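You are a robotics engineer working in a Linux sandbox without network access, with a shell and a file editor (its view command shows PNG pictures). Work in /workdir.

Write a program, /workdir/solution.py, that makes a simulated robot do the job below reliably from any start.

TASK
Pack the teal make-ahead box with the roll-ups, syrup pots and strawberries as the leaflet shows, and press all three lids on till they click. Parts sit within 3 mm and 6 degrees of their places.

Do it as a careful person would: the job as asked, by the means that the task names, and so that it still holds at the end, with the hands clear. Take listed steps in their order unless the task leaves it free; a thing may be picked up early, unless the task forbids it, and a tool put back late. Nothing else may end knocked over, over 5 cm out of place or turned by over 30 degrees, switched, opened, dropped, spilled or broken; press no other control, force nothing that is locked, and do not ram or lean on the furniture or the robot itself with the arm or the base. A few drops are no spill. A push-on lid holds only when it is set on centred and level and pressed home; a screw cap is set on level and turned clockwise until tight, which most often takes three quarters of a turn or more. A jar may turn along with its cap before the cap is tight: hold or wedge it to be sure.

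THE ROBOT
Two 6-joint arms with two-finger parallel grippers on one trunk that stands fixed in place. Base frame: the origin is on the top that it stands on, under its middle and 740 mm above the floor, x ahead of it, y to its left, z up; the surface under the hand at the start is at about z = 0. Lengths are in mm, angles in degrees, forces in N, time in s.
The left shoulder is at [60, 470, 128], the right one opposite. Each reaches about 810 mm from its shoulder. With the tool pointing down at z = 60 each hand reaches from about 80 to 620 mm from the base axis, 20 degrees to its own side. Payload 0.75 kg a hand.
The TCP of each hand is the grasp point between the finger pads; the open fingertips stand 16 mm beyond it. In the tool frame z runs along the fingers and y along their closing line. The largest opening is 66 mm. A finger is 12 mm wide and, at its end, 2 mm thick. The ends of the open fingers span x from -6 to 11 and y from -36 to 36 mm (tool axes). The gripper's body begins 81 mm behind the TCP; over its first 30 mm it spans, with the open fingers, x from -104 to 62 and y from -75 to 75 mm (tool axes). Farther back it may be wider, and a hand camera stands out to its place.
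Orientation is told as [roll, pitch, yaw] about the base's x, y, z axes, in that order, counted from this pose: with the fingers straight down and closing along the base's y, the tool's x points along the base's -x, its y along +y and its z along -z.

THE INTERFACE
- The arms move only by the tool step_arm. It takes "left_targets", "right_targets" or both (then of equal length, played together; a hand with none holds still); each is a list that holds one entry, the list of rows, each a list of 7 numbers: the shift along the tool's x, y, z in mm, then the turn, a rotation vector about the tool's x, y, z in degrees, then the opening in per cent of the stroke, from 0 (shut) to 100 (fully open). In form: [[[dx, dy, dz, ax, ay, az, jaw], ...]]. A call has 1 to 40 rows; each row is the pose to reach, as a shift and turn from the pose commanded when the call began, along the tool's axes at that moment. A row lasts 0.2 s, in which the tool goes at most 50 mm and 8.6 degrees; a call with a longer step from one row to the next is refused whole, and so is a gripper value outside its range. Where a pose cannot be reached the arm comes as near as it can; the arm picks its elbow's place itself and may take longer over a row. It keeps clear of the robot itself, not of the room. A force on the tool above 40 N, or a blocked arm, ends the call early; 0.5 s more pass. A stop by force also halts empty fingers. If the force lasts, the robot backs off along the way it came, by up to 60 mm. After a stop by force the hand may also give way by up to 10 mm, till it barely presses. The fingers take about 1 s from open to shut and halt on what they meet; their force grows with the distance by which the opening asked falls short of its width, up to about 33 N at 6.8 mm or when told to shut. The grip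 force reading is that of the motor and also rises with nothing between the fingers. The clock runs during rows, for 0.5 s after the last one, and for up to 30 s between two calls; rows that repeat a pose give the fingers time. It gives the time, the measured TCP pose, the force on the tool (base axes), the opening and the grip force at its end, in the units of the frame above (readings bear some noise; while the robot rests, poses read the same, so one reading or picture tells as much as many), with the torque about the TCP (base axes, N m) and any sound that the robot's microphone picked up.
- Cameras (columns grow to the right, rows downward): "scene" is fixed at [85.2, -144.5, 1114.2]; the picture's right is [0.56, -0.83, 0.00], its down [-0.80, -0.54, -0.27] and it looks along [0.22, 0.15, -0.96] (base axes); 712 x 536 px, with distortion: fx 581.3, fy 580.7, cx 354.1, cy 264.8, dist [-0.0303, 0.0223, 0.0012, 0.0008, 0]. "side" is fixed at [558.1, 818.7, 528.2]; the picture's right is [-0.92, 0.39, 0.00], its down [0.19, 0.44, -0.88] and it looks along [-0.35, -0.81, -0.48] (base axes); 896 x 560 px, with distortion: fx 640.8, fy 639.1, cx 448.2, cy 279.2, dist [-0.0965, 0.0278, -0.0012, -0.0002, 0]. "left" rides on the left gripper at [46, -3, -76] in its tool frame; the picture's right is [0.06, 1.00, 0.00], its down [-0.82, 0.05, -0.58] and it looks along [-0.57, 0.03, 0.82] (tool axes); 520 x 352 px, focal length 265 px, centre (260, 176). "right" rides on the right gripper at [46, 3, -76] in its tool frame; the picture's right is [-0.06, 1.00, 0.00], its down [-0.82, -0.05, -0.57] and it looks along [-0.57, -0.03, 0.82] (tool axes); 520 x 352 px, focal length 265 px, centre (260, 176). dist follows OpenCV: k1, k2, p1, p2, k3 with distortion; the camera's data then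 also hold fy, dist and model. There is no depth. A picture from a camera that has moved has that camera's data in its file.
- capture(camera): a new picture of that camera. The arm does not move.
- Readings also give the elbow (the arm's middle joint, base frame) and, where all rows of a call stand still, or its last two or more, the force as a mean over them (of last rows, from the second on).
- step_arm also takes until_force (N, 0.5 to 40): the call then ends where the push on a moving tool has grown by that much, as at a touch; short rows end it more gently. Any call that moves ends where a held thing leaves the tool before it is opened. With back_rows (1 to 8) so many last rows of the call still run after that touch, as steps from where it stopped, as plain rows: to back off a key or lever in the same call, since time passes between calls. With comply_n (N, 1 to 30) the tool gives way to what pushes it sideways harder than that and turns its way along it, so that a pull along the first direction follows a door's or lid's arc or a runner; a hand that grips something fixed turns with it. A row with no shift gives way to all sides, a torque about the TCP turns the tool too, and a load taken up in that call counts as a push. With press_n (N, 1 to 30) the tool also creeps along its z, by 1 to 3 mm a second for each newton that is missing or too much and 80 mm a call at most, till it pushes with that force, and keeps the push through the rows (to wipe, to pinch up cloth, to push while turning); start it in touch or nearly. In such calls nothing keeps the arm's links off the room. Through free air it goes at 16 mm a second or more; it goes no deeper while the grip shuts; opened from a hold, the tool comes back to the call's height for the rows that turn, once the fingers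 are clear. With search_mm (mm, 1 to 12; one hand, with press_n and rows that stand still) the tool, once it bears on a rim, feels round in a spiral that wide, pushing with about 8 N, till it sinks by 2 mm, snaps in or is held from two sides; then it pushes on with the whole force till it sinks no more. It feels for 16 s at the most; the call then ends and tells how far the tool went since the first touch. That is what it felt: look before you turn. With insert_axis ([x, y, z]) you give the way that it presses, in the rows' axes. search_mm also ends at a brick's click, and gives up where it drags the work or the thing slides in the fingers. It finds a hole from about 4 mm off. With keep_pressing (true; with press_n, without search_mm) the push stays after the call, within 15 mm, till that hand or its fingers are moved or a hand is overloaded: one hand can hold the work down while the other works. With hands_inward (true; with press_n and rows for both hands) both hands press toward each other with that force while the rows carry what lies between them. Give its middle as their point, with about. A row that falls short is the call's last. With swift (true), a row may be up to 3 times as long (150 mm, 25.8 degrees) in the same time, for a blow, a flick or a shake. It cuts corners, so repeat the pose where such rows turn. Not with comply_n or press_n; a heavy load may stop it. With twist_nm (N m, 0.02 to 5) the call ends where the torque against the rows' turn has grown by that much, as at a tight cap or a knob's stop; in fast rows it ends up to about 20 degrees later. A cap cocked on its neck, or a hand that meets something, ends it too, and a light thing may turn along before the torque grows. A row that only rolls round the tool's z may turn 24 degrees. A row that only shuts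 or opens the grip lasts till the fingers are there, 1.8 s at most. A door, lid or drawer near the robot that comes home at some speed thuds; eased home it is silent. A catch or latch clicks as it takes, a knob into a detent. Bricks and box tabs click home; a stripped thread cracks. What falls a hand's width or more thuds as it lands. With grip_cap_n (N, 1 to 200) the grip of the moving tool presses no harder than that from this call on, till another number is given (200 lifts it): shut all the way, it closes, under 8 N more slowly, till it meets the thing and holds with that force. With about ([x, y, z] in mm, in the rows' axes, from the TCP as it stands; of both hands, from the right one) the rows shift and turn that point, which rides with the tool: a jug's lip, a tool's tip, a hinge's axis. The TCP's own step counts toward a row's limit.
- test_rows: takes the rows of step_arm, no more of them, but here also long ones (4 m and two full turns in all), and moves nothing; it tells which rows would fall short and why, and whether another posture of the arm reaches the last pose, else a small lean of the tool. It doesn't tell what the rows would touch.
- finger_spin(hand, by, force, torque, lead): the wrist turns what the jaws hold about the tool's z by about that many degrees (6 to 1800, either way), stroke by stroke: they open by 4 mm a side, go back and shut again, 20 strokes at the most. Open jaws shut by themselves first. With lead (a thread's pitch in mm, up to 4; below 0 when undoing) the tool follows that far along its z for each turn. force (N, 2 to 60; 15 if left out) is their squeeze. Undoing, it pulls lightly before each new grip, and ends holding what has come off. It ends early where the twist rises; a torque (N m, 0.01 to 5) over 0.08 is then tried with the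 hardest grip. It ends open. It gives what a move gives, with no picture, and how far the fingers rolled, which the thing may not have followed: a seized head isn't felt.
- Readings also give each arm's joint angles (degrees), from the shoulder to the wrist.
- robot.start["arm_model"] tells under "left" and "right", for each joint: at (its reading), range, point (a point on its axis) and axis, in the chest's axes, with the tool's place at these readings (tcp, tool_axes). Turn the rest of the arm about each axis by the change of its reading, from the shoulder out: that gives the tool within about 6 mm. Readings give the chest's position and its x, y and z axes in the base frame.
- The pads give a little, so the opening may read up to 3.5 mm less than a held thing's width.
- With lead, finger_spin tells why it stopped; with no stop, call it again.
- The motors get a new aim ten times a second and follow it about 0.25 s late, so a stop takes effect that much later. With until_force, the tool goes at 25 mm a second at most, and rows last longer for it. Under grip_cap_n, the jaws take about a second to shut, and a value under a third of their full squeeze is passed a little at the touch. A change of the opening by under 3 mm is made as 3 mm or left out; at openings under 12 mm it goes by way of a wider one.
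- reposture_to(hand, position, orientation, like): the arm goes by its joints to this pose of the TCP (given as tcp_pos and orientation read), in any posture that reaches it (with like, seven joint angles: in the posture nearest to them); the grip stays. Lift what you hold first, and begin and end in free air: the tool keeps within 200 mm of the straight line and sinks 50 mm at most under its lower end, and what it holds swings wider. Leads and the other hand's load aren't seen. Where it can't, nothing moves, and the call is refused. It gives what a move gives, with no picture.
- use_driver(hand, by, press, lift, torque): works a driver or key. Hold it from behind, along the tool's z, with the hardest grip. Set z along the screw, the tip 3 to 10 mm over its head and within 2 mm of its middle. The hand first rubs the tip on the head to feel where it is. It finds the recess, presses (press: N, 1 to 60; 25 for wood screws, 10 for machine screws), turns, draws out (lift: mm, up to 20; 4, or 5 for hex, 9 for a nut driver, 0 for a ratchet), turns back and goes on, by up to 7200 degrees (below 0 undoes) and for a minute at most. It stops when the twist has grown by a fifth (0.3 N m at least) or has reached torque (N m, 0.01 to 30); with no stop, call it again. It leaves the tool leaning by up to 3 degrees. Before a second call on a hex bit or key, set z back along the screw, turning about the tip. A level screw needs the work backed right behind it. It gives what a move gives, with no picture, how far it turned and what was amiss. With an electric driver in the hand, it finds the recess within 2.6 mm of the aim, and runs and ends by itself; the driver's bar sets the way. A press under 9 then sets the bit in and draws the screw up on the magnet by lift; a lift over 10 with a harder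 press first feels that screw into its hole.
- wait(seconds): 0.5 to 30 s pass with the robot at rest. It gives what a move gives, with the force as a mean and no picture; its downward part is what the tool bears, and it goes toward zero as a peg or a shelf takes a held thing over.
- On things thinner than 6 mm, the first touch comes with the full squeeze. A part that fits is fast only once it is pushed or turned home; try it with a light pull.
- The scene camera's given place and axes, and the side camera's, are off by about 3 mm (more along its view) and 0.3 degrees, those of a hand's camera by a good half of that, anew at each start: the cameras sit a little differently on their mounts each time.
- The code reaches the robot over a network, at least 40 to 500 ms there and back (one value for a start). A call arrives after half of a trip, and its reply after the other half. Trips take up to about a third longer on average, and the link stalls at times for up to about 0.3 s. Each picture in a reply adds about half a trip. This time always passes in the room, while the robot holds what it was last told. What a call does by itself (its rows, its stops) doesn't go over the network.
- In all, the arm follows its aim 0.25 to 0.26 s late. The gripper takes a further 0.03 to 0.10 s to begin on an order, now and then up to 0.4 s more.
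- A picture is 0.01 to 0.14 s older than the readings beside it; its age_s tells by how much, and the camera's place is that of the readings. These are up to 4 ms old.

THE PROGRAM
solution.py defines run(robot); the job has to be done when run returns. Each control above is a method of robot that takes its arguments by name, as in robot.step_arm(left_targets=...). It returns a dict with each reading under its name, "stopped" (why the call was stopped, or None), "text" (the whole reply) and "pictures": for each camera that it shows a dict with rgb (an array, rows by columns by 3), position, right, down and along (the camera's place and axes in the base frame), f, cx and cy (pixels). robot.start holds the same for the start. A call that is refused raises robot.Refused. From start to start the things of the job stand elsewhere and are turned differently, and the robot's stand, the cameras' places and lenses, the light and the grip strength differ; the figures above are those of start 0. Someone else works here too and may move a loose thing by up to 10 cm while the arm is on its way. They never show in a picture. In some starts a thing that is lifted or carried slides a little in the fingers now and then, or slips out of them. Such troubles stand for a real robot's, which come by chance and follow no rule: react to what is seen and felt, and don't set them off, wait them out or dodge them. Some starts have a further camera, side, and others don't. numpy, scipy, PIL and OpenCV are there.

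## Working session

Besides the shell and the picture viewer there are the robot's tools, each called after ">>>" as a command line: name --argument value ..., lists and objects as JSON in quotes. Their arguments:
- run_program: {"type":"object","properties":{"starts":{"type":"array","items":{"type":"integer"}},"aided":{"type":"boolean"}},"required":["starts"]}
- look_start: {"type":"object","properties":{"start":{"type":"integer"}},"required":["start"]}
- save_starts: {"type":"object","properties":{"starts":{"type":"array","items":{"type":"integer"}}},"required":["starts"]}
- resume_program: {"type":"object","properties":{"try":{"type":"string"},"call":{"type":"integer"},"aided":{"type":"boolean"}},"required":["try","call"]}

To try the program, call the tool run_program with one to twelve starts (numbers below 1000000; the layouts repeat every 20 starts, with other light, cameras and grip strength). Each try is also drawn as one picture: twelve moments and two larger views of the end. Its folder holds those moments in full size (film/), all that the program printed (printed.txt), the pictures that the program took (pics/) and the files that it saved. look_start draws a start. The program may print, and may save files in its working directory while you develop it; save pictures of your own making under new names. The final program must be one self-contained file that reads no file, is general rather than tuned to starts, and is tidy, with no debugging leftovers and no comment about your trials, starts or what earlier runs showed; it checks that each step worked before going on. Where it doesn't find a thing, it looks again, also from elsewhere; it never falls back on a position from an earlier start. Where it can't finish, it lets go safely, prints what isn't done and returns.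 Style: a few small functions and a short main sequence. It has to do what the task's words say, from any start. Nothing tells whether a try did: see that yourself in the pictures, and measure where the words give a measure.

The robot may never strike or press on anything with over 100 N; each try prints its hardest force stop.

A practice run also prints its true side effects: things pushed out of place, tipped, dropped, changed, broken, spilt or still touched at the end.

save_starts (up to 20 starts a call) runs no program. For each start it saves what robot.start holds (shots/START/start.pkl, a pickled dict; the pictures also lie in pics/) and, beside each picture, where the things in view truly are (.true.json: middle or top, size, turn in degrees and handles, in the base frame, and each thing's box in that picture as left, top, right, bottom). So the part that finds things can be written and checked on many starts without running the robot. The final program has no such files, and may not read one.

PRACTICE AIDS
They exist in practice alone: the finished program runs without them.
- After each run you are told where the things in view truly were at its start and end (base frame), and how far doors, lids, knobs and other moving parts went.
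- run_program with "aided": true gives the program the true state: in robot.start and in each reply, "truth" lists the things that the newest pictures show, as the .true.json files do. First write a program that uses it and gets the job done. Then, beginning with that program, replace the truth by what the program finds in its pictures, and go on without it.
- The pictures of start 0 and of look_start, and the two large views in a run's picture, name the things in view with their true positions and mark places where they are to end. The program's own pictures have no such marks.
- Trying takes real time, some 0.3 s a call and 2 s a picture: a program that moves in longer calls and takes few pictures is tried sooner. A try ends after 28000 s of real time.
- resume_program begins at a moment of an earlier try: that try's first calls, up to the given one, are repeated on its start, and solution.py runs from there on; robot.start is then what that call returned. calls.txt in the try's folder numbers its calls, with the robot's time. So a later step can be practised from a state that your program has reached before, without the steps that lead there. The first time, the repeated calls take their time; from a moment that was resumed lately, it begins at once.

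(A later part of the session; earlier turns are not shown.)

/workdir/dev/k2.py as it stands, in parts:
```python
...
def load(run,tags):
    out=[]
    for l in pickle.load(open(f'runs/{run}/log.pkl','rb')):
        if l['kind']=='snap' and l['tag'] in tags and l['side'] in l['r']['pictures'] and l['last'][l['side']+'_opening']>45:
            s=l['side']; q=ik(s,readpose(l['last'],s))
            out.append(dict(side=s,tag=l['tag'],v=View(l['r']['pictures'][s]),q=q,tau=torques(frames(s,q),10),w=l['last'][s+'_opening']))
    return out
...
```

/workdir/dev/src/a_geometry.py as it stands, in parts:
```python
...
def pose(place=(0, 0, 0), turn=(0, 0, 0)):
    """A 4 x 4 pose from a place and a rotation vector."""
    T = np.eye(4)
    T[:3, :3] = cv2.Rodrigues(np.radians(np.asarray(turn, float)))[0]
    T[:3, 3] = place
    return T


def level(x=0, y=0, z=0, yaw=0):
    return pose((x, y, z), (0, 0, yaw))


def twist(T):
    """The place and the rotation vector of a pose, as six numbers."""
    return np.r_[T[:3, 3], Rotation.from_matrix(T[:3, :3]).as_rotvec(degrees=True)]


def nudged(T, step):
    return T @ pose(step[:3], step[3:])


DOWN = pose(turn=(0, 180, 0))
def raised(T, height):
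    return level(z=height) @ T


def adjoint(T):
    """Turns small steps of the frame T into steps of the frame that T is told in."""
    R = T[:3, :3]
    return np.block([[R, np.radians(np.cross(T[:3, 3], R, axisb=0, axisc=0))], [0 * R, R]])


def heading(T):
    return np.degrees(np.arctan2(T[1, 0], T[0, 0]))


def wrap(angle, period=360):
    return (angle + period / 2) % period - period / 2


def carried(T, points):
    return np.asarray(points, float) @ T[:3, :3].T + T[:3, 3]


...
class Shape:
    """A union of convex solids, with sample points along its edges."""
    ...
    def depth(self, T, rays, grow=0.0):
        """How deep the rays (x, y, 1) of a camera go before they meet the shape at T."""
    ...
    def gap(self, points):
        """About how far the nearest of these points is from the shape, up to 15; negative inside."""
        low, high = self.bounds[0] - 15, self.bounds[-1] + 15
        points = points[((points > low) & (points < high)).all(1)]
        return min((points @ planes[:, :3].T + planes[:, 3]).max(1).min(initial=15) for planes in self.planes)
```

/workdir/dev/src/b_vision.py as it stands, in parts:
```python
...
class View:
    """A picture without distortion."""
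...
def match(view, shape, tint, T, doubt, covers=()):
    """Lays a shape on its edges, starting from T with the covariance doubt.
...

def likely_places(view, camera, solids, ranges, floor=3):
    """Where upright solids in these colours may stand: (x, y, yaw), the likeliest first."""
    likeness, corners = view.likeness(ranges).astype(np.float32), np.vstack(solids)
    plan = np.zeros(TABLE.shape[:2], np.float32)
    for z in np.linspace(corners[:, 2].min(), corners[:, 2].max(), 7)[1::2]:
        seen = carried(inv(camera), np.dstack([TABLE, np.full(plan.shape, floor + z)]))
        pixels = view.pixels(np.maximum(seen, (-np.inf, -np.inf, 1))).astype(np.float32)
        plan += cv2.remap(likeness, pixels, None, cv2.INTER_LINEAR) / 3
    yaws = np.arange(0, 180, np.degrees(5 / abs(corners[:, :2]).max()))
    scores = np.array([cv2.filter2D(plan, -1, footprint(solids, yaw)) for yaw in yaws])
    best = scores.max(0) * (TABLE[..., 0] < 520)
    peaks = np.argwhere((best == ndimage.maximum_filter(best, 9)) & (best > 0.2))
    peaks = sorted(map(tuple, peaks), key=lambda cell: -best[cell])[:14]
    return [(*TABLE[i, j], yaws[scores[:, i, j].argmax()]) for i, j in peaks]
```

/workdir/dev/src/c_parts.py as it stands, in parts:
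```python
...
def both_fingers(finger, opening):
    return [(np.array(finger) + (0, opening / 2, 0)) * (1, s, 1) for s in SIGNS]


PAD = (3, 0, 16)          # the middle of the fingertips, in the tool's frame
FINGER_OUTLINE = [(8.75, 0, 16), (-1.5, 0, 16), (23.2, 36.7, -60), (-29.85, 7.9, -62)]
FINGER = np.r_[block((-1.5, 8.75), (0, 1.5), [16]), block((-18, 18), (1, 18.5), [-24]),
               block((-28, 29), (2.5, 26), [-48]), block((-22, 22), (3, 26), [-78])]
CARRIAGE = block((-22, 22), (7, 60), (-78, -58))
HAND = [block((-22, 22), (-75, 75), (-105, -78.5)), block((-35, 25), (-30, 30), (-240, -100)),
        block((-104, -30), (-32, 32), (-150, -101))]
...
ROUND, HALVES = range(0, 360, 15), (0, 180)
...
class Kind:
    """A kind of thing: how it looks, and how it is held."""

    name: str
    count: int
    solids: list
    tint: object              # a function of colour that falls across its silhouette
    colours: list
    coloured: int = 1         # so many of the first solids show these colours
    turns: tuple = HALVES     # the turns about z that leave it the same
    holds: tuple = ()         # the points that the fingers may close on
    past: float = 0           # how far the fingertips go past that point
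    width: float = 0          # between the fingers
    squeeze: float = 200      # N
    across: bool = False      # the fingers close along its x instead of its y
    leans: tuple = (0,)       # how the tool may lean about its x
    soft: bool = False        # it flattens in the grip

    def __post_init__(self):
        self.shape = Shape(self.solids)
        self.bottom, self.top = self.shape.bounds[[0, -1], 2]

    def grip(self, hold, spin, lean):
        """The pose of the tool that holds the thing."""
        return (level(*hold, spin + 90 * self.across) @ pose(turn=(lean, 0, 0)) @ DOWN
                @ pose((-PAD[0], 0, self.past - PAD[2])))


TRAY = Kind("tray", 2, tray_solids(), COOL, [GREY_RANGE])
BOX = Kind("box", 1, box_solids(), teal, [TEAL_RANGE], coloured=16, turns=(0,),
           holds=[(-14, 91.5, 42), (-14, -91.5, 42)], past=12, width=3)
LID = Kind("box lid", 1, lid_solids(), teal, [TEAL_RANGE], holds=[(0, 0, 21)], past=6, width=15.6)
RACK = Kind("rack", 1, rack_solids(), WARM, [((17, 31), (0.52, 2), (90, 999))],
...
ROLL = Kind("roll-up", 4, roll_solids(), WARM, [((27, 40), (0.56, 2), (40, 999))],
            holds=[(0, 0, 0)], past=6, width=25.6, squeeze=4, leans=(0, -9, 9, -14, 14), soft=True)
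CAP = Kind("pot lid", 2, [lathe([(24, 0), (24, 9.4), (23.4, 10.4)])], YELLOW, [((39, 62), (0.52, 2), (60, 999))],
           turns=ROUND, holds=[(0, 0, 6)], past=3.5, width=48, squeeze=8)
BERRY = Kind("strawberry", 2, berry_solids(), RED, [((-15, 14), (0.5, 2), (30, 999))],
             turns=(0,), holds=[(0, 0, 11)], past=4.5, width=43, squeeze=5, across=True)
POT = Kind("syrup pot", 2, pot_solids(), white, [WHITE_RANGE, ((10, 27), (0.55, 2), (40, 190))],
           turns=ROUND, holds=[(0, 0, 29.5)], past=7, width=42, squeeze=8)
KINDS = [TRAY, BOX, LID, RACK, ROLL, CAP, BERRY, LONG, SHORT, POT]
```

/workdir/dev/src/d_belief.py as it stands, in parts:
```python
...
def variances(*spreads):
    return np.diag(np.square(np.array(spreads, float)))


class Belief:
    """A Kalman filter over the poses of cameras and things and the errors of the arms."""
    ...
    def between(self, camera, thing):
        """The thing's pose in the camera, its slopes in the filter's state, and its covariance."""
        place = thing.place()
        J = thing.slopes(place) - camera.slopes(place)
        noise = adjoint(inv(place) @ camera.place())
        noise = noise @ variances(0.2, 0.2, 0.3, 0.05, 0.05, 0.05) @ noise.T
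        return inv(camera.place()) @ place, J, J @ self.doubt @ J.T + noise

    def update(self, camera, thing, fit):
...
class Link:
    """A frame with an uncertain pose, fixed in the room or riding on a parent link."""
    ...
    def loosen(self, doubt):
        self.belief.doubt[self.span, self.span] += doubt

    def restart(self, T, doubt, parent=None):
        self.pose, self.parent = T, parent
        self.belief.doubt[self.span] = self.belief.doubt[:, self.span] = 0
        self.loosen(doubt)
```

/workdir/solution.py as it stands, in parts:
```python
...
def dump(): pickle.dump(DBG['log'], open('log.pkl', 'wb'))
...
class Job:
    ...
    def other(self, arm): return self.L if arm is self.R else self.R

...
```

View /workdir/w/s.png

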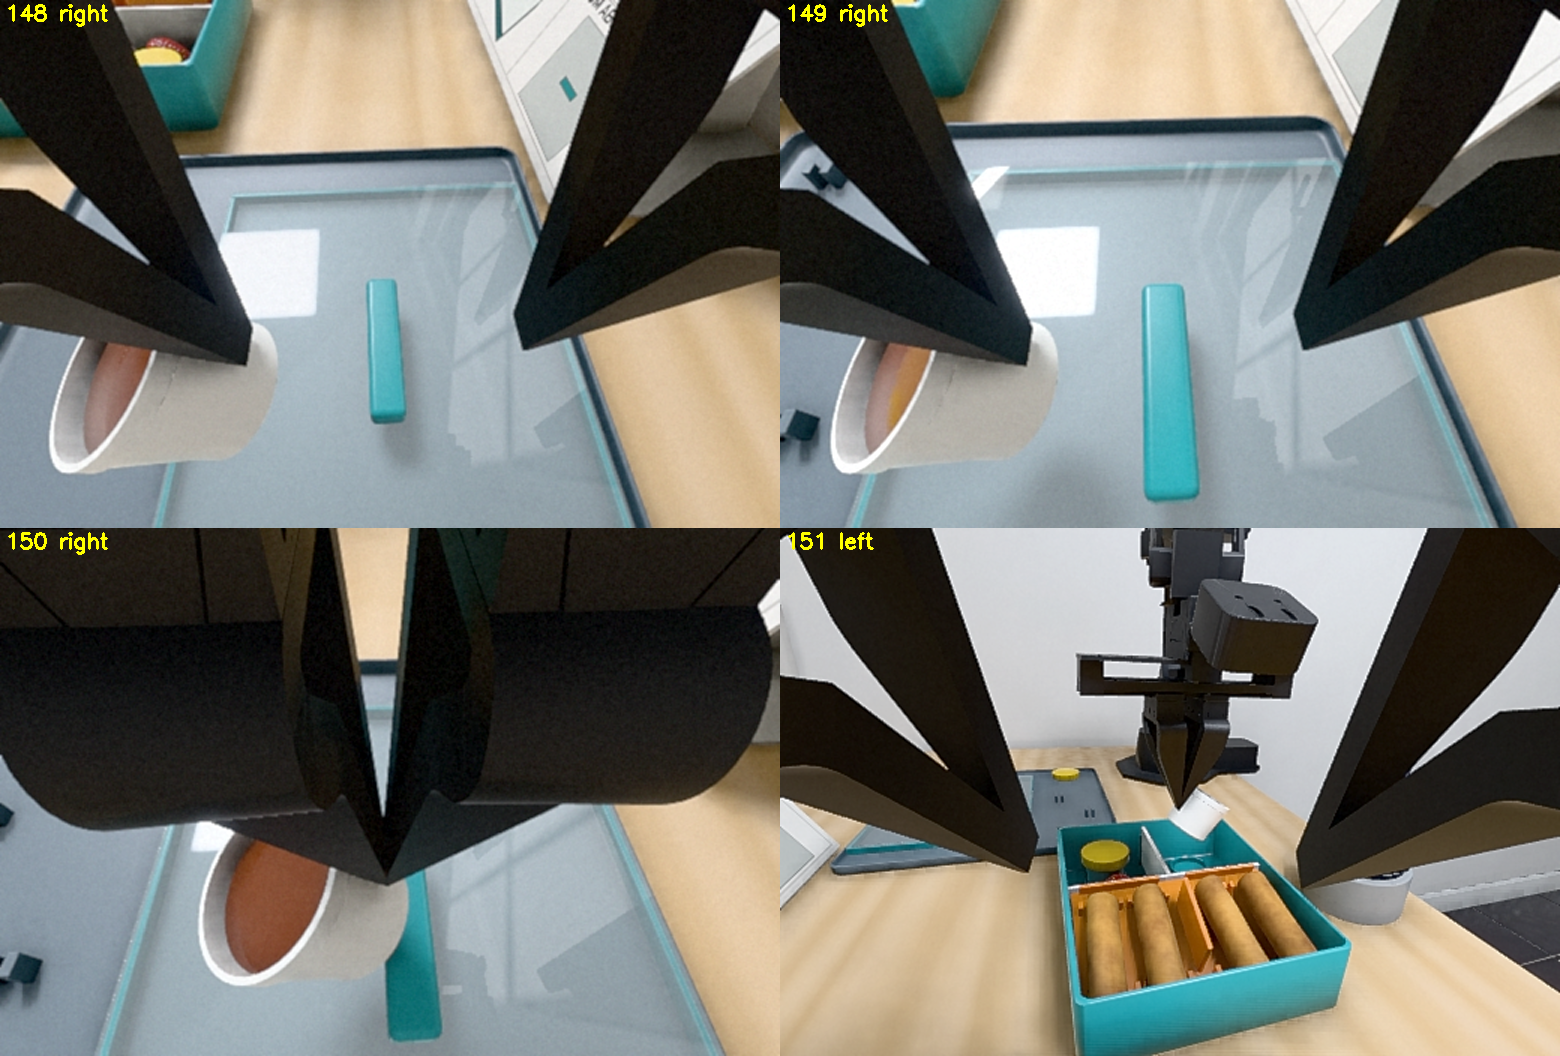

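```bash
cd /workdir; python3 - <<'E'
import re
def sub(f, a, b, n=1):
    s=open(f).read(); assert s.count(a)>=1, (f,a); open(f,'w').write(s.replace(a,b) if n==0 else s.replace(a,b,n))
sub('dev/src/a_geometry.py','''def wrap(angle''','''def upright(T, z=None):
    """The level pose with the same place and heading, or else at this height."""
    return level(T[0, 3], T[1, 3], T[2, 3] if z is None else z, heading(T))


def apart(A, B):
    """The distance between two poses, seen from above."""
    return norm(A[:2, 3] - B[:2, 3])


def wrap(angle''')
sub('dev/src/d_belief.py','''        noise = adjoint(inv(place) @ camera.place())
        noise = noise @ variances(0.2, 0.2, 0.3, 0.05, 0.05, 0.05) @ noise.T
        return inv(camera.place()) @ place, J, J @ self.doubt @ J.T + noise
''','''        T = inv(camera.place()) @ place
        shake = adjoint(inv(T)) @ variances(0.2, 0.2, 0.3, 0.05, 0.05, 0.05) @ adjoint(inv(T)).T
        misfit = variances(*[norm(T[:3, 3]) / 1200] * 3, 0.1, 0.1, 0.1)
        return T, J, J @ self.doubt @ J.T + shake + misfit
''')
f='dev/src/c_parts.py'
sub(f,'holds=[(0, 0, 21)], past=6, width=15.6)','holds=[(0, 0, 21)], past=4, width=15.6)')
sub(f,'''    soft: bool = False        # it flattens in the grip
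''','''    soft: bool = False        # it flattens in the grip
    swing: float = 6          # how far it is apt to turn between the fingers
    axes: tuple = (0, 2)      # those of its axes whose direction can be seen
''')
sub(f,'leans=(0, -9, 9, -14, 14), soft=True)','leans=(0, -9, 9, -14, 14), soft=True,\n            axes=(0,))')
sub(f,'width=48, squeeze=8)','width=48, squeeze=8, axes=(2,))')
sub(f,'squeeze=5, across=True)','squeeze=5, across=True, swing=0, axes=(0,))')
sub(f,'width=42, squeeze=8)','width=42, squeeze=8, axes=(2,))')
sub(f,'''CARRIAGE = block''','''FINGER_SKIN = ndimage.zoom(FINGER.reshape(4, 2, 2, 3), (10, 2.5, 1, 1), order=1).reshape(-1, 3)
CARRIAGE = block''')
E
cat > dev/src/e_arm.py <<'E'


# ---------------------------------------------------------------- the arms

SHOULDERS = {"left": (60, 470, 128), "right": (60, -470, 128)}
JOINTS = [((0, 0, 0), 2), ((0, 0, 0), 1), ((59.55, 0, 300), 1),
          ((0, 0, 200), 2), ((0, 0, 100), 1), ((0, 0, 104.8), 2)]
MASSES = [(0.8, (0, 0, 0)), (0.8, (20, 0, 210)), (0.32, (0, 0, 105)),
          (0.41, (0, 0, 50)), (0.12, (0, 0, 45)), (0.8, (10, 0, 0))]
STROKE = 66


class Setback(Exception):
    """A step went wrong."""


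def joint_frames(side, angles):
    """The frames of the six joints, and last that of the tool."""
    frames = [pose(SHOULDERS[side])]
    for angle, (offset, axis) in zip(angles, JOINTS):
        frames.append(frames[-1] @ pose(offset, np.eye(3)[axis] * angle))
    return frames[1:] + [frames[-1] @ pose((0, 0, 95))]


def wrist_of(side, tool):
    return tool[:3, 3] - 199.8 * tool[:3, 2] - SHOULDERS[side]


def joint_angles(side, tool):
    wrist = wrist_of(side, tool)
    upper, fore, crank = np.hypot(59.55, 300), 300, np.arctan2(59.55, 300)
    bend = np.arccos(np.clip((wrist @ wrist - upper ** 2 - fore ** 2) / (2 * upper * fore), -1, 1))
    waist = np.arctan2(wrist[1], wrist[0])
    shoulder = (np.arctan2(norm(wrist[:2]), wrist[2]) - crank
                - np.arctan2(fore * np.sin(bend), upper + fore * np.cos(bend)))
    forearm = Rotation.from_euler("ZY", [waist, shoulder + bend + crank]).as_matrix()
    hand = Rotation.from_matrix(forearm.T @ tool[:3, :3]).as_euler("ZYZ")
    return np.degrees([waist, shoulder, bend + crank, *hand])


def gravity_torques(frames):
    centres = np.array([carried(frame, centre) for frame, (_, centre) in zip(frames, MASSES)])
    weights = np.outer([mass for mass, _ in MASSES], (0, 0, -9.81e-3))
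    return np.array([frames[j][:3, axis] @ np.cross(centres[j:] - frames[j][:3, 3], weights[j:]).sum(0)
                     for j, (_, axis) in enumerate(JOINTS)])


class Arm(Link):
    """An arm whose link is its tool's true pose.

    Its errors are six joint offsets, three joints' sag under gravity and its base's shift.
    It commands each joint ahead of its goal by what friction will hold back.
    """

    def __init__(self, robot, side, belief):
        self.robot, self.side = robot, side
        self.errors = np.r_[np.zeros(6), -0.06, -0.08, -0.2, np.zeros(3)]
        super().__init__(belief, None, variances(1.5, 1.5, 1.5, 3, 2, 2.5, 0.05, 0.08, 0.2, 0.7, 0.7, 1.8))
        self.read(robot.start)
        self.mount = inv(self.read_pose) @ View(robot.start["pictures"][side]).told_pose
        self.aim, self.jaw, self.clicks = self.read_pose, STROKE, 0
        self.way = np.zeros(6)                      # how each joint turned last, from -1 to 1
        self.friction = np.array([0.08, 0.25, 0.45, 0.18, 0.2, 0.16])
        self.lag_doubt = np.array([variances(1, s) for s in (0.04, 0.25, 0.15, 0.05, 0.06, 0.05)])

    def read(self, reply):
        turn = Rotation.from_euler("xyz", reply[self.side + "_orientation"], degrees=True)
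        self.opening = reply[self.side + "_opening"]
        self.take_reading(pose(reply[self.side + "_tcp_pos"], turn.as_rotvec(degrees=True)) @ DOWN)

    def take_reading(self, tool):
        self.read_pose, self.angles = tool, joint_angles(self.side, tool)
        self.torques = gravity_torques(joint_frames(self.side, self.angles))
        self.correct(0)

    def bias(self, torques):
        return self.errors[:6] + np.r_[0, self.errors[6:9], 0, 0] * torques

    def correct(self, step):
        self.errors = self.errors + step
        self.frames = joint_frames(self.side, self.angles + self.bias(self.torques))
        self.pose = pose(self.errors[9:]) @ self.frames[-1]

    def own_slopes(self):
        back = inv(self.frames[-1])
        turns = np.array([adjoint(back @ frame)[:, 3 + axis]
                          for frame, (_, axis) in zip(self.frames, JOINTS)]).T
        return np.c_[turns, (turns * self.torques)[:, 1:4], adjoint(back)[:, :3]]

    def readings_for(self, tool):
        """The joint readings at which the tool truly has this pose, and the torques there."""
        angles = joint_angles(self.side, pose(-self.errors[9:]) @ tool)
        torques = gravity_torques(joint_frames(self.side, angles))
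        return angles - self.bias(torques), torques

    def strain(self, tool):
        """Grows as a pose comes nearer to the arm's limits, and passes 1 at them."""
        angles = joint_angles(self.side, tool) - self.errors[:6]
        reach = norm(wrist_of(self.side, tool))
        return max((reach - 400) / 200, (angles[2] - 100) / 76, (angles[4] - 60) / 62,
                   abs(angles[3]) / 150, abs(angles[5]) / 168) + abs(angles[5]) / 5000

    def lead(self, torques):
        sag = np.array([0, 0.45 - 0.15 * torques[1], -0.3, 0, 0, 0])
        return sag + self.way * (self.friction + [0, 0.08 * abs(torques[1]), 0, 0, 0, 0])

    def learn_lag(self, travel):
        """After a free move: corrects the friction and what the robot is taken to aim at."""
        aimed = joint_angles(self.side, self.aim)
        for j, miss in enumerate(aimed - self.angles - self.lead(self.torques)):
            doubt, slopes = self.lag_doubt[j], np.array([1, self.way[j]])
            doubt[0, 0] += 0.08 ** 2 + (0.3 * min(travel / 200, 1)) ** 2 + 25 * (abs(miss) > 1.2)
            gain = doubt @ slopes / (slopes @ doubt @ slopes + 0.13 ** 2)
            doubt -= np.outer(gain, slopes @ doubt)
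            aimed[j] -= gain[0] * miss
            self.friction[j] += gain[1] * miss
        self.aim = joint_frames(self.side, aimed)[-1]

    def route(self, goals, pace):
        """Tool poses along straight lines through the goals, turning the way the wrist can."""
        here, poses = self.pose, []
        for goal in goals:
            spin = wrap(heading(goal) - heading(here))
            a, b = joint_angles(self.side, here), joint_angles(self.side, goal)
            spin += 360 * np.round(((b[0] - b[5]) - (a[0] - a[5]) - spin) / 360)
            lean = twist(inv(level(yaw=spin) @ here) @ goal)[3:]
            shift = goal[:3, 3] - here[:3, 3]
            n = int(max(norm(shift) / pace, (abs(spin) + norm(lean)) / 6)) + 1
            for part in np.arange(1, n + 1) / n:
                between = level(yaw=spin * part) @ here @ pose(turn=lean * part)
                between[:3, 3] = here[:3, 3] + shift * part
                poses.append(between)
            here = goal
        return poses

    def send(self, aims, **options):
        """Commands these poses one after the other, in as many calls as it takes."""
        steps = []
        for last, aim in zip([self.aim] + aims, aims):
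            step = twist(inv(last) @ aim)
            n = int(max(norm(step[:3]) / 48, norm(step[3:]) / 8.3)) + 1
            steps += [nudged(last, step * k / n) for k in range(1, n + 1)]
        for k in range(0, len(steps), 40):
            rows = [[*twist(inv(self.aim) @ aim).tolist(), 100 * self.jaw / STROKE] for aim in steps[k:k + 40]]
            reply = self.robot.step_arm(**{self.side + "_targets": [rows]}, **options)
            self.read(reply)
            self.clicks += any(word in str(reply.get("heard")) for word in ("snap", "click"))
            self.aim = self.read_pose if reply["stopped"] else steps[k:k + 40][-1]
            if reply["stopped"]:
                raise Setback(reply["stopped"])

    def move(self, *goals, pace=30, touch=False, **options):
        """Takes the tool through these true poses; with touch, it may be held up on the way."""
        start, last, aims = self.pose, self.angles, []
        for tool in self.route(goals, pace):
            angles, torques = self.readings_for(tool)
            self.way, last = np.clip(self.way + (angles - last) / 0.1, -1, 1), angles
            aims.append(joint_frames(self.side, angles + self.lead(torques))[-1])
        self.send(aims + aims[-1:], **options)
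        travel = norm(twist(inv(start) @ self.pose) * (1, 1, 1, 2, 2, 2))
        self.loosen(variances(*[0.02] * 6, 0, 0, 0, 0.1, 0.1, 0.1) * travel / 100)
        if not touch:
            self.learn_lag(travel)

    def miss(self, goal):
        return self.pose[:3, 3] - goal[:3, 3]

    def travel(self, goal, height=100, **options):
        """Goes to a pose, crossing the table no lower than this height."""
        z = max(height, min(self.pose[2, 3], goal[2, 3]))
        self.move(*[raised(T, z - T[2, 3]) for T in (self.pose, goal) if T[2, 3] < z - 3], goal, **options)
        if norm(self.miss(goal)) > 6:
            self.move(goal, **options)
        if norm(self.miss(goal)) > 10:
            raise Setback(f"the {self.side} hand falls short")

    def set_jaw(self, jaw, **options):
        self.jaw = float(np.clip(jaw, 0, STROKE))
        self.send([self.aim] * 2, **options)

    def viewpoint(self, target, yaw, slant, distance):
        """The tool pose whose camera looks at a point along the heading yaw, slant off the plumb line."""
        camera = level(*target, yaw) @ pose(turn=(0, -slant, 0)) @ pose((0, 0, distance))
        return camera @ pose(turn=(0, 23, 0)) @ DOWN @ pose(-self.mount[:3, 3])

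    def bearing(self, target):
        """The heading from the shoulder to a point."""
        x, y, _ = np.subtract(target, SHOULDERS[self.side])
        return np.degrees(np.arctan2(y, x))
E
cat > dev/src/f_room.py <<'E'


# ---------------------------------------------------------------- looking

RESTING = variances(5, 5, 0.4, 0.2, 0.2, 4)
SLID = variances(5, 5, 0, 0, 0, 4)
UPSET = variances(5, 5, 4, 5, 5, 4)


class Thing(Link):
    def __init__(self, belief, kind):
        super().__init__(belief, level(300), RESTING)
        self.kind, self.shape, self.known = kind, kind.shape, False
        self.slacks = []          # covariances of what may befall it unseen, the likeliest first
        self.spurned = []         # the tool poses that have failed to fetch it

    def rest(self, place, doubt, parent=None):
        """Takes it to stand free at about this place in the room."""
        self.restart(inv(parent.place()) @ place if parent else place, doubt, parent)
        self.shape, self.slacks = self.kind.shape, [SLID] if self.kind in (BOX, TRAY) else [SLID, UPSET]

    def hold(self, arm, grip):
        """Takes it to be centred between the fingers, which have closed at about this grip."""
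        kind, pinch = self.kind, adjoint(grip @ pose(PAD) @ level(z=-self.kind.past))
        off = twist(inv(arm.place()) @ self.place() @ grip) * (1, 0, 1, 0, 1, 0)
        doubt = variances(0.7, 0.2, 0.7, 0.4, 1, 0.3 if kind.squeeze > 10 else 1)
        self.restart(nudged(np.eye(4), off) @ inv(grip), pinch @ doubt @ pinch.T, arm)
        self.slacks = [pinch @ variances(3, 0.3, 3, 0.5, kind.swing, 0.5) @ pinch.T]
        if kind.soft:
            flat, turn = (arm.opening + 0.5) / kind.width, grip[:3, :3]
            self.shape = Shape([solid @ turn * (1, flat, flat ** -0.5) @ turn.T for solid in kind.solids])

    def corners(self, place=None):
        return carried(self.place() if place is None else place, np.vstack(self.kind.shape.corners))


class Room:
    """The robot, its cameras and the things round it."""

    def __init__(self, robot):
        self.robot, self.belief = robot, Belief()
        self.arms = {side: Arm(robot, side, self.belief) for side in SHOULDERS}
        self.cameras = {side: Link(self.belief, arm.mount, variances(2, 2, 2.5, 0.25, 0.25, 0.25), arm)
                        for side, arm in self.arms.items()}
        self.cameras["scene"] = Link(self.belief, View(robot.start["pictures"]["scene"]).told_pose,
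                                     variances(3, 3, 5, 0.3, 0.3, 0.3))
        self.things = [Thing(self.belief, kind) for kind in KINDS for _ in range(kind.count)]

    def known(self, but=None):
        return [thing for thing in self.things if thing.known and thing is not but]

    def capture(self, name):
        view = View(self.robot.capture(camera=name)["pictures"][name])
        if name in self.arms:
            self.arms[name].take_reading(view.told_pose @ inv(self.arms[name].mount))
        hands = [(arm, Shape(both_fingers(FINGER, arm.opening) + HAND, 100)) for arm in self.arms.values()]
        return Shot(self.cameras[name], view, hands)

    def calibrate_mount(self, side):
        """The open fingers show how a hand's camera sits on its mount."""
        arm, shot = self.arms[side], self.capture(side)
        fingers = Link(self.belief, np.eye(4), np.zeros((6, 6)), arm)
        T, _, doubt = self.belief.between(shot.camera, fingers)
        fit = match(shot.view, Shape(both_fingers(FINGER_OUTLINE, arm.opening)), black, T, doubt)
        if fit and fit.share > 0.6:
            self.belief.update(shot.camera, fingers, fit)

    def fit(self, shot, thing, slack=0):
        back = inv(shot.camera.place())
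        covers = [(other.shape, back @ other.place(), 0.7) for other in self.known(but=thing)]
        covers += [(shape, back @ arm.place(), 1.0) for arm, shape in shot.hands]
        T, _, doubt = self.belief.between(shot.camera, thing)
        return match(shot.view, thing.shape, thing.kind.tint, T, doubt + slack, covers)

    def measure(self, shot, thing, slacks=()):
        """True if a thing is seen, False if it is missing, None if it is out of view.

        It is taken to have moved within one of the slacks only if that fits clearly better.
        """
        best, taken = self.fit(shot, thing), 0
        if best is None:
            return None
        seen = best.share > 0.55 and best.surprise < 20
        for slack in slacks:
            fit = self.fit(shot, thing, slack)
            if fit and fit.share > 0.55 and (not seen or fit.score > best.score + 0.06):
                best, taken, seen = fit, slack, True
        if seen:
            thing.loosen(taken)
            self.belief.update(shot.camera, thing, best)
        return seen

    def look(self, name, *focus):
        """Measures what a camera sees and seeks the lost things in focus; tells what was seen."""
        shot, seen = self.capture(name), {}
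        for thing in sorted(self.known(), key=lambda thing: (thing.kind is not BOX, thing in focus)):
            if thing.kind is not TRAY:
                seen[thing] = self.measure(shot, thing, thing.slacks if thing in focus else ())
        for kind in KINDS:
            lost = [thing for thing in focus if thing.kind is kind and not thing.known]
            places = likely_places(shot.view, shot.camera.place(), kind) if lost else []
            for thing in lost:
                seen[thing] = self.seek(shot, thing, places)
        return seen

    def support(self, x, y):
        """The height of what lies at a point of the table, and the thing that it is."""
        eye, ray = inv(level(x, y, 300) @ DOWN), np.array([[0.0, 0, 1]])
        tops = [(300 - thing.shape.depth(eye @ thing.place(), ray)[0], thing) for thing in self.known()
                if not isinstance(thing.parent, Arm)]
        return max(tops + [(0, None)], key=lambda top: top[0])

    def seek(self, shot, thing, places):
        """Tries a lost thing at each of these places and keeps the one that fits best."""
        kind, last, best = thing.kind, thing.place(), None
        for x, y, yaw in places:
            z, below = self.support(x, y)
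            if z > 16 or below and below.kind is kind:
                continue
            for flip in HALVES if len(kind.turns) == 1 else [0]:
                place = level(x, y, z - kind.bottom, yaw + flip)
                thing.rest(place, RESTING + variances(0, 0, 4 * kind.soft, 0, 0, 0))
                fit = self.fit(shot, thing)
                if fit and fit.share > 0.7 and (not best or fit.score > best[0].score):
                    best = fit, place
        thing.rest(best[1] if best else last, RESTING + variances(0, 0, 4 * kind.soft, 0, 0, 0))
        if best:
            self.belief.update(shot.camera, thing, best[0])
            thing.known = True
        return thing.known

    def clearance(self, points, but):
        """How near these points come to the things on the table."""
        return min(thing.shape.gap(carried(inv(thing.place()), points)) for thing in self.known(but))


Shot = namedtuple("Shot", "camera view hands")
E
python3 - <<'E'
def sub(f, a, b):
    s=open(f).read(); assert s.count(a)==1, (f,a); open(f,'w').write(s.replace(a,b))
f='/workdir/dev/src/b_vision.py'
sub(f,'''def likely_places(view, camera, solids, ranges, floor=3):
    """Where upright solids in these colours may stand: (x, y, yaw), the likeliest first."""
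    likeness, corners = view.likeness(ranges).astype(np.float32), np.vstack(solids)
''','''def likely_places(view, camera, kind):
    """Where the colours of a kind of thing suggest that one stands: (x, y, yaw), the likeliest first."""
    solids = kind.solids[:kind.coloured]
    likeness, corners = view.likeness(kind.colours).astype(np.float32), np.vstack(solids)
''')
sub(f,'np.full(plan.shape, floor + z)','np.full(plan.shape, 3 + z - kind.bottom)')
E
cat > dev/survey.py <<'E'


def run(robot):
    import pickle
    room = Room(robot); out = []
    def snap(name):
        r = robot.capture(camera=name); p = dict(r['pictures'][name]); p['rgb'] = cv2.imencode('.png', p['rgb'])[1]
        out.append(dict(name=name, pic=p, truth=r.get('truth'), arms={s: (a.read_pose, a.opening) for s, a in room.arms.items()}))
    L, R = room.arms['left'], room.arms['right']
    for a, s in ((L, 1), (R, -1)): a.travel(level(250, 490 * s, 250, -50 * s) @ DOWN)
    for n in ('scene', 'left', 'right'): snap(n)
    for a, s in ((L, 1), (R, -1)):
        for x, y in ((380, 340), (350, 60), (170, 230)):
            t = (x, y * s, 10); T = a.viewpoint(t, a.bearing(t), 28, 330); print(a.side, t, T[:3, 3].round(), a.strain(T).round(2))
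            try: a.travel(T)
            except Setback as e: print('SETBACK', e)
            snap(a.side)
        a.travel(level(250, 490 * s, 250, -50 * s) @ DOWN)
    for T in (level(60, -345, 20, 90), level(60, -345, 20, 0), level(60, -345, 20, 180), level(60, -345, 20, 270), level(60, -100, 20, 0), level(60, -100, 20, 180)):
        r = robot.test_rows(right_targets=[[[*twist(inv(R.aim) @ T @ DOWN).tolist(), 100]]]); print({k: v for k, v in r.items() if k != 'truth'})
    st = {k: v for k, v in robot.start.items() if k != 'pictures'}
    st['pictures'] = {n: {**p, 'rgb': p['rgb'][:8, :8]} for n, p in robot.start['pictures'].items()}
    pickle.dump((st, out), open('survey.pkl', 'wb'))
E
cat dev/src/*.py dev/survey.py > solution.py; python3 -c "import solution"
```

```text
(no output)
```

>>> run_program --starts '[0,1]' --aided true

```text
start 0: the program ran to its end; ended at 32 s after 25 calls; force stops 0; side effects: none; picture: runs/011_start0/film.png
truly, at the start (base frame, mm): make-ahead box middle [344.0, -11.0, 28.0], turned -83.0 degrees; long divider middle [283.0, -260.0, 27.0], turned -90.0 degrees; short divider middle [243.0, -225.0, 27.0], turned -90.0 degrees; roll-up rack middle [395.0, 359.0, 24.0], turned 87.0 degrees; french toast roll-up middle [484.0, 225.0, 22.0], turned -90.0 degrees; french toast roll-up middle [428.0, 225.0, 22.0], turned -90.0 degrees; french toast roll-up middle [372.0, 225.0, 22.0], turned -90.0 degrees; french toast roll-up middle [316.0, 225.0, 22.0], turned -90.0 degrees; syrup pot middle [260.0, 410.0, 21.0], turned -90.0 degrees; garnish strawberry middle [253.0, 260.0, 21.0], turned -90.0 degrees; syrup pot middle [260.0, 335.0, 21.0], turned -90.0 degrees; garnish strawberry middle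 [253.0, 185.0, 21.0], turned -90.0 degrees; syrup pot lid middle [132.0, -285.0, 5.0], turned 85.0 degrees; syrup pot lid middle [264.0, -447.0, 9.0], turned -79.0 degrees; make-ahead box lid middle [415.0, -315.0, 18.0], turned -90.0 degrees; make-ahead box leaflet middle [630.0, -10.0, 133.0], turned -90.0 degrees
truly, at the end (base frame, mm): make-ahead box middle [344.0, -11.0, 28.0], turned -83.0 degrees; long divider middle [283.0, -260.0, 27.0], turned -90.0 degrees; short divider middle [243.0, -225.0, 27.0], turned -90.0 degrees; roll-up rack middle [395.0, 359.0, 24.0], turned 87.0 degrees; french toast roll-up middle [484.0, 225.0, 22.0], turned -90.0 degrees; french toast roll-up middle [428.0, 225.0, 22.0], turned -90.0 degrees; french toast roll-up middle [372.0, 225.0, 22.0], turned -90.0 degrees; french toast roll-up middle [316.0, 225.0, 22.0], turned -90.0 degrees; syrup pot middle [260.0, 410.0, 21.0], turned -90.0 degrees; garnish strawberry middle [253.0, 260.0, 21.0], turned -90.0 degrees; syrup pot middle [260.0, 335.0, 21.0], turned -90.0 degrees; garnish strawberry middle [253.0, 185.0, 21.0], turned -90.0 degrees; syrup pot lid middle [132.0, -285.0, 5.0], turned 85.0 degrees; syrup pot lid middle [264.0, -447.0, 9.0], turned -79.0 degrees; make-ahead box lid middle [415.0, -315.0, 18.0], turned -90.0 degrees; box lid tray middle [365.0, -315.0, 8.0], turned -90.0 degrees
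left (380, 340, 10) [287. 380. 230.] 0.42
left (350, 60, 10) [293. 144. 230.] 0.44
left (170, 230, 10) [129. 323. 230.] 0.52
right (380, -340, 10) [ 286. -381.  230.] 0.42
right (350, -60, 10) [ 293. -145.  230.] 0.43
right (170, -230, 10) [ 129. -324.  230.] 0.52
{'stopped': None, 'text': "right hand would fall short: row 1 (row 1: the arm would meet the robot's body; short by 127.0 mm and 15.0 degrees; no clear posture reaches the last pose from here; it does with the tool turned by [-11.0, -11.0, 0.0] degrees about the base axes)", 'right hand would fall short': "row 1 (row 1: the arm would meet the robot's body; short by 127.0 mm and 15.0 degrees; no clear posture reaches the last pose from here; it does with the tool turned by [-11.0, -11.0, 0.0] degrees about the base axes)", 'pictures': {}}
{'stopped': None, 'text': "right hand would fall short: row 1 (row 1: the arm would meet the robot's body; short by 121.0 mm and 18.0 degrees; no clear posture reaches the last pose from here)", 'right hand would fall short': "row 1 (row 1: the arm would meet the robot's body; short by 121.0 mm and 18.0 degrees; no clear posture reaches the last pose from here)", 'pictures': {}}
{'stopped': None, 'text': "right hand would fall short: row 1 (row 1: the arm would meet the robot's body; short by 128.0 mm and 50.0 degrees; no clear posture reaches the last pose from here)", 'right hand would fall short': "row 1 (row 1: the arm would meet the robot's body; short by 128.0 mm and 50.0 degrees; no clear posture reaches the last pose from here)", 'pictures': {}}
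{'stopped': None, 'text': "right hand would fall short: row 1 (row 1: the arm would meet the robot's body; short by 132.0 mm and 55.0 degrees; no clear posture reaches the last pose from here; it does with the tool turned by [-11.0, -11.0, 0.0] degrees about the base axes)", 'right hand would fall short': "row 1 (row 1: the arm would meet the robot's body; short by 132.0 mm and 55.0 degrees; no clear posture reaches the last pose from here; it does with the tool turned by [-11.0, -11.0, 0.0] degrees about the base axes)", 'pictures': {}}
{'stopped': None, 'text': 'every row is in reach', 'every row is in reach': '', 'pictures': {}}
{'stopped': None, 'text': 'every row is in reach', 'every row is in reach': '', 'pictures': {}}

start 1: the program ran to its end; ended at 28 s after 25 calls; force stops 0; side effects: none; picture: runs/011_start1/film.png
truly, at the start (base frame, mm): make-ahead box middle [362.0, -19.0, 28.0], turned -93.0 degrees; long divider middle [130.0, -268.0, 23.0], turned -130.0 degrees; short divider middle [243.0, -225.0, 27.0], turned -90.0 degrees; roll-up rack middle [410.0, 380.0, 24.0], turned -90.0 degrees; french toast roll-up middle [484.0, 225.0, 22.0], turned -90.0 degrees; french toast roll-up middle [428.0, 225.0, 22.0], turned -90.0 degrees; french toast roll-up middle [372.0, 225.0, 22.0], turned -90.0 degrees; french toast roll-up middle [316.0, 225.0, 22.0], turned -90.0 degrees; syrup pot middle [240.0, 425.0, 21.0], turned 82.0 degrees; garnish strawberry middle [253.0, 260.0, 21.0], turned -90.0 degrees; syrup pot middle [260.0, 335.0, 21.0], turned -90.0 degrees; garnish strawberry middle [253.0, 185.0, 21.0], turned -90.0 degrees; syrup pot lid middle [245.0, -345.0, 9.0], turned -90.0 degrees; syrup pot lid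 middle [261.0, -447.0, 9.0], turned 12.0 degrees; make-ahead box lid middle [415.0, -315.0, 18.0], turned -90.0 degrees; roll-up tray middle [365.0, 295.0, 9.0], turned -90.0 degrees
truly, at the end (base frame, mm): make-ahead box middle [362.0, -19.0, 28.0], turned -93.0 degrees; long divider middle [130.0, -268.0, 23.0], turned -130.0 degrees; short divider middle [243.0, -225.0, 27.0], turned -90.0 degrees; roll-up rack middle [410.0, 380.0, 24.0], turned -90.0 degrees; french toast roll-up middle [484.0, 225.0, 22.0], turned -90.0 degrees; french toast roll-up middle [428.0, 225.0, 22.0], turned -90.0 degrees; french toast roll-up middle [372.0, 225.0, 22.0], turned -90.0 degrees; french toast roll-up middle [316.0, 225.0, 22.0], turned -90.0 degrees; syrup pot middle [240.0, 425.0, 21.0], turned 82.0 degrees; garnish strawberry middle [253.0, 260.0, 21.0], turned -90.0 degrees; syrup pot middle [260.0, 335.0, 21.0], turned -90.0 degrees; garnish strawberry middle [253.0, 185.0, 21.0], turned -90.0 degrees; syrup pot lid middle [245.0, -345.0, 9.0], turned -90.0 degrees; syrup pot lid middle [261.0, -447.0, 9.0], turned 12.0 degrees; make-ahead box lid middle [415.0, -315.0, 18.0], turned -90.0 degrees; box lid tray middle [365.0, -315.0, 8.0], turned -90.0 degrees
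left (380, 340, 10) [287. 380. 230.] 0.42
left (350, 60, 10) [293. 144. 230.] 0.44
left (170, 230, 10) [130. 323. 230.] 0.52
right (380, -340, 10) [ 286. -381.  230.] 0.42
right (350, -60, 10) [ 293. -145.  230.] 0.43
right (170, -230, 10) [ 130. -324.  230.] 0.52
{'stopped': None, 'text': "right hand would fall short: row 1 (row 1: the arm would meet the robot's body; short by 126.0 mm and 15.0 degrees; no clear posture reaches the last pose from here; it does with the tool turned by [-11.0, -11.0, 0.0] degrees about the base axes)", 'right hand would fall short': "row 1 (row 1: the arm would meet the robot's body; short by 126.0 mm and 15.0 degrees; no clear posture reaches the last pose from here; it does with the tool turned by [-11.0, -11.0, 0.0] degrees about the base axes)", 'pictures': {}}
{'stopped': None, 'text': "right hand would fall short: row 1 (row 1: the arm would meet the robot's body; short by 122.0 mm and 18.0 degrees; no clear posture reaches the last pose from here)", 'right hand would fall short': "row 1 (row 1: the arm would meet the robot's body; short by 122.0 mm and 18.0 degrees; no clear posture reaches the last pose from here)", 'pictures': {}}
{'stopped': None, 'text': "right hand would fall short: row 1 (row 1: the arm would meet the robot's body; short by 130.0 mm and 51.0 degrees; no clear posture reaches the last pose from here)", 'right hand would fall short': "row 1 (row 1: the arm would meet the robot's body; short by 130.0 mm and 51.0 degrees; no clear posture reaches the last pose from here)", 'pictures': {}}
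{'stopped': None, 'text': "right hand would fall short: row 1 (row 1: the arm would meet the robot's body; short by 133.0 mm and 56.0 degrees; no clear posture reaches the last pose from here; it does with the tool turned by [-11.0, -11.0, 0.0] degrees about the base axes)", 'right hand would fall short': "row 1 (row 1: the arm would meet the robot's body; short by 133.0 mm and 56.0 degrees; no clear posture reaches the last pose from here; it does with the tool turned by [-11.0, -11.0, 0.0] degrees about the base axes)", 'pictures': {}}
{'stopped': None, 'text': 'every row is in reach', 'every row is in reach': '', 'pictures': {}}
{'stopped': None, 'text': 'every row is in reach', 'every row is in reach': '', 'pictures': {}}
```

```bash
cd /workdir; python3 - <<'E'
import json,glob,numpy as np
for s in range(20):
    seen={}
    for f in glob.glob(f'shots/{s}/pics/*.true.json'):
        t=json.load(open(f)); t=t['things'] if isinstance(t,dict) else t
        for x in t: seen[(x['name'],tuple(x['centre']))]=x
    out=[]
    for (n,c),x in seen.items():
        r=min(np.hypot(c[0]-60,c[1]-470),np.hypot(c[0]-60,c[1]+470))
        if r<215: out.append(f"{n} {c} r={r:.0f}")
    print(s,out)
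E
cat > dev/reachmap.py <<'E'


def run(robot):
    room = Room(robot); R = room.arms['right']
    R.travel(level(250, -400, 200, 0) @ DOWN)
    for bearing in (90, 45):
      for z in (20, 90, 140):
        for tilt in (0, 10, 20):
            line = []
            for yaw in (0, 90, 180):
                lo, hi = 100, 260
                while hi - lo > 6:
                    r = (lo + hi) / 2
                    T = level(60, -470, z, bearing) @ level(r) @ pose(turn=(0, -tilt, 0)) @ level(yaw=yaw if yaw < 180 else 160) @ DOWN
                    rep = robot.test_rows(right_targets=[[[*twist(inv(R.aim) @ T).tolist(), 100]]])
                    if 'every row' in rep['text']: hi = r
                    else: lo = r; why = rep['text'][40:90]
                line.append((yaw, round(hi), round(joint_angles('right', T)[2]), round(joint_angles('right', T)[1])))
            print(bearing, z, tilt, line, why)
E
cat dev/src/*.py dev/reachmap.py > solution.py
```

```text
0 ['syrup pot (260.0, 410.0, 21.0) r=209', 'syrup pot lid (132.0, -285.0, 5.0) r=199', 'syrup pot lid (264.0, -447.0, 9.0) r=205']
1 ['long divider (130.0, -268.0, 23.0) r=214', 'syrup pot (240.0, 425.0, 21.0) r=186', 'syrup pot lid (261.0, -447.0, 9.0) r=202']
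2 ['syrup pot (250.0, 519.0, 21.0) r=196', 'garnish strawberry (244.0, 369.0, 21.0) r=210', 'syrup pot (266.0, 442.0, 21.0) r=208', 'syrup pot lid (104.0, -283.0, 5.0) r=192']
3 ['syrup pot (239.0, 432.0, 21.0) r=183', 'syrup pot lid (139.0, -303.0, 5.0) r=185', 'syrup pot lid (255.0, -425.0, 9.0) r=200']
4 ['syrup pot (269.0, 432.0, 21.0) r=212', 'syrup pot lid (109.0, -269.0, 5.0) r=207', 'syrup pot lid (255.0, -425.0, 9.0) r=200']
5 ['syrup pot (260.0, 410.0, 21.0) r=209', 'syrup pot lid (112.0, -308.0, 5.0) r=170', 'syrup pot lid (255.0, -425.0, 9.0) r=200']
6 ['long divider (112.0, -264.0, 23.0) r=212', 'syrup pot (240.0, 406.0, 21.0) r=191', 'syrup pot lid (272.0, -441.0, 9.0) r=214']
7 ['syrup pot (258.0, 528.0, 21.0) r=206', 'syrup pot (265.0, 439.0, 21.0) r=207']
8 ['syrup pot (260.0, 410.0, 21.0) r=209', 'syrup pot lid (54.0, -272.0, 5.0) r=198', 'syrup pot lid (255.0, -425.0, 9.0) r=200']
9 ['syrup pot (260.0, 510.0, 21.0) r=204', 'syrup pot (260.0, 435.0, 21.0) r=203', 'syrup pot lid (140.0, -298.0, 5.0) r=190']
10 ['syrup pot (260.0, 460.0, 21.0) r=200', 'syrup pot lid (249.0, -389.0, 9.0) r=206']
11 ['syrup pot (254.0, 426.0, 21.0) r=199', 'syrup pot lid (59.0, -339.0, 5.0) r=131', 'syrup pot lid (266.0, -430.0, 9.0) r=210']
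12 ['syrup pot (260.0, 410.0, 21.0) r=209', 'syrup pot lid (135.0, -312.0, 5.0) r=175', 'syrup pot lid (255.0, -425.0, 9.0) r=200']
13 ['syrup pot (260.0, 410.0, 21.0) r=209', 'syrup pot lid (99.0, -278.0, 5.0) r=196', 'syrup pot lid (267.0, -443.0, 9.0) r=209']
14 ['syrup pot (260.0, 510.0, 21.0) r=204', 'syrup pot (260.0, 435.0, 21.0) r=203']
15 ['syrup pot (254.0, 420.0, 21.0) r=200', 'syrup pot lid (132.0, -354.0, 5.0) r=137', 'syrup pot lid (255.0, -425.0, 9.0) r=200']
16 ['syrup pot (260.0, 435.0, 21.0) r=203', 'syrup pot lid (75.0, -299.0, 5.0) r=172']
17 ['syrup pot (260.0, 410.0, 21.0) r=209', 'syrup pot lid (100.0, -339.0, 5.0) r=137', 'syrup pot lid (255.0, -425.0, 9.0) r=200']
18 ['syrup pot (260.0, 510.0, 21.0) r=204', 'syrup pot (260.0, 435.0, 21.0) r=203']
19 ['syrup pot (260.0, 410.0, 21.0) r=209', 'syrup pot lid (94.0, -338.0, 5.0) r=136', 'syrup pot lid (255.0, -425.0, 9.0) r=200']
```

>>> run_program --starts '[0]' --aided true

```text
start 0: the program ran to its end; ended at 76 s after 271 calls; force stops 0; side effects: none; picture: runs/012_start0/film.png
truly, at the start (base frame, mm): make-ahead box middle [344.0, -11.0, 28.0], turned -83.0 degrees; long divider middle [283.0, -260.0, 27.0], turned -90.0 degrees; short divider middle [243.0, -225.0, 27.0], turned -90.0 degrees; roll-up rack middle [395.0, 359.0, 24.0], turned 87.0 degrees; french toast roll-up middle [484.0, 225.0, 22.0], turned -90.0 degrees; french toast roll-up middle [428.0, 225.0, 22.0], turned -90.0 degrees; french toast roll-up middle [372.0, 225.0, 22.0], turned -90.0 degrees; french toast roll-up middle [316.0, 225.0, 22.0], turned -90.0 degrees; syrup pot middle [260.0, 410.0, 21.0], turned -90.0 degrees; garnish strawberry middle [253.0, 260.0, 21.0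], turned -90.0 degrees; syrup pot middle [260.0, 335.0, 21.0], turned -90.0 degrees; garnish strawberry middle [253.0, 185.0, 21.0], turned -90.0 degrees; syrup pot lid middle [132.0, -285.0, 5.0], turned 85.0 degrees; syrup pot lid middle [264.0, -447.0, 9.0], turned -79.0 degrees; make-ahead box lid middle [415.0, -315.0, 18.0], turned -90.0 degrees; make-ahead box leaflet middle [630.0, -10.0, 133.0], turned -90.0 degrees
truly, at the end (base frame, mm): make-ahead box middle [344.0, -11.0, 28.0], turned -83.0 degrees; long divider middle [283.0, -260.0, 27.0], turned -90.0 degrees; short divider middle [243.0, -225.0, 27.0], turned -90.0 degrees; roll-up rack middle [395.0, 359.0, 24.0], turned 87.0 degrees; french toast roll-up middle [484.0, 225.0, 22.0], turned -90.0 degrees; french toast roll-up middle [428.0, 225.0, 22.0], turned -90.0 degrees; french toast roll-up middle [372.0, 225.0, 22.0], turned -90.0 degrees; french toast roll-up middle [316.0, 225.0, 22.0], turned -90.0 degrees; syrup pot middle [260.0, 410.0, 21.0], turned -90.0 degrees; garnish strawberry middle [253.0, 260.0, 21.0], turned -90.0 degrees; syrup pot middle [260.0, 335.0, 21.0], turned -90.0 degrees; garnish strawberry middle [253.0, 185.0, 21.0], turned -90.0 degrees; syrup pot lid middle [132.0, -285.0, 5.0], turned 85.0 degrees; syrup pot lid middle [264.0, -447.0, 9.0], turned -79.0 degrees; make-ahead box lid middle [415.0, -315.0, 18.0], turned -90.0 degrees; box lid tray middle [365.0, -315.0, 8.0], turned -90.0 degrees
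90 20 0 [(0, 140, 160, -28), (90, 180, 153, -18), (180, 260, 138, -3)] 1: joint 6 at its end (1 is at the shoulder); shor
90 20 10 [(0, 180, 159, -26), (90, 205, 154, -19), (180, 260, 145, -9)] 1: joint 6 at its end (1 is at the shoulder); shor
90 20 20 [(0, 200, 163, -27), (90, 220, 159, -22), (180, 260, 152, -13)] 1: joint 6 at its end (1 is at the shoulder); shor
90 90 0 [(0, 125, 152, -42), (90, 150, 149, -37), (180, 260, 131, -13)] 1: joint 6 at its end (1 is at the shoulder); shor
90 90 10 [(0, 125, 156, -52), (90, 155, 153, -43), (180, 260, 138, -19)] 1: joint 6 at its end (1 is at the shoulder); shor
90 90 20 [(0, 125, 161, -63), (90, 160, 158, -53), (180, 260, 145, -25)] 1: joint 6 at its end (1 is at the shoulder); shor
90 140 0 [(0, 105, 145, -51), (90, 105, 145, -51), (180, 260, 125, -17)] 1: joint 6 at its end (1 is at the shoulder); shor
90 140 10 [(0, 105, 149, -60), (90, 105, 149, -60), (180, 260, 131, -24)] 1: joint 6 at its end (1 is at the shoulder); shor
90 140 20 [(0, 105, 152, -70), (90, 105, 152, -70), (180, 260, 138, -30)] 1: joint 6 at its end (1 is at the shoulder); shor
45 20 0 [(0, 140, 160, -28), (90, 180, 153, -18), (180, 260, 138, -3)] 1: joint 6 at its end (1 is at the shoulder); shor
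45 20 10 [(0, 145, 164, -34), (90, 200, 156, -21), (180, 260, 145, -9)] 1: joint 6 at its end (1 is at the shoulder); shor
45 20 20 [(0, 205, 161, -24), (90, 220, 159, -22), (180, 260, 152, -13)] 1: joint 6 at its end (1 is at the shoulder); shor
45 90 0 [(0, 125, 152, -42), (90, 155, 148, -34), (180, 260, 131, -13)] 1: joint 6 at its end (1 is at the shoulder); shor
45 90 10 [(0, 120, 157, -56), (90, 155, 153, -43), (180, 260, 138, -19)] 1: joint 6 at its end (1 is at the shoulder); shor
45 90 20 [(0, 120, 161, -67), (90, 160, 158, -53), (180, 260, 145, -25)] 1: joint 6 at its end (1 is at the shoulder); shor
45 140 0 [(0, 105, 145, -51), (90, 105, 145, -51), (180, 260, 125, -17)] 1: joint 6 at its end (1 is at the shoulder); shor
45 140 10 [(0, 105, 149, -60), (90, 105, 149, -60), (180, 260, 131, -24)] 1: joint 6 at its end (1 is at the shoulder); shor
45 140 20 [(0, 105, 152, -70), (90, 105, 152, -70), (180, 260, 138, -30)] 1: joint 6 at its end (1 is at the shoulder); shor
```

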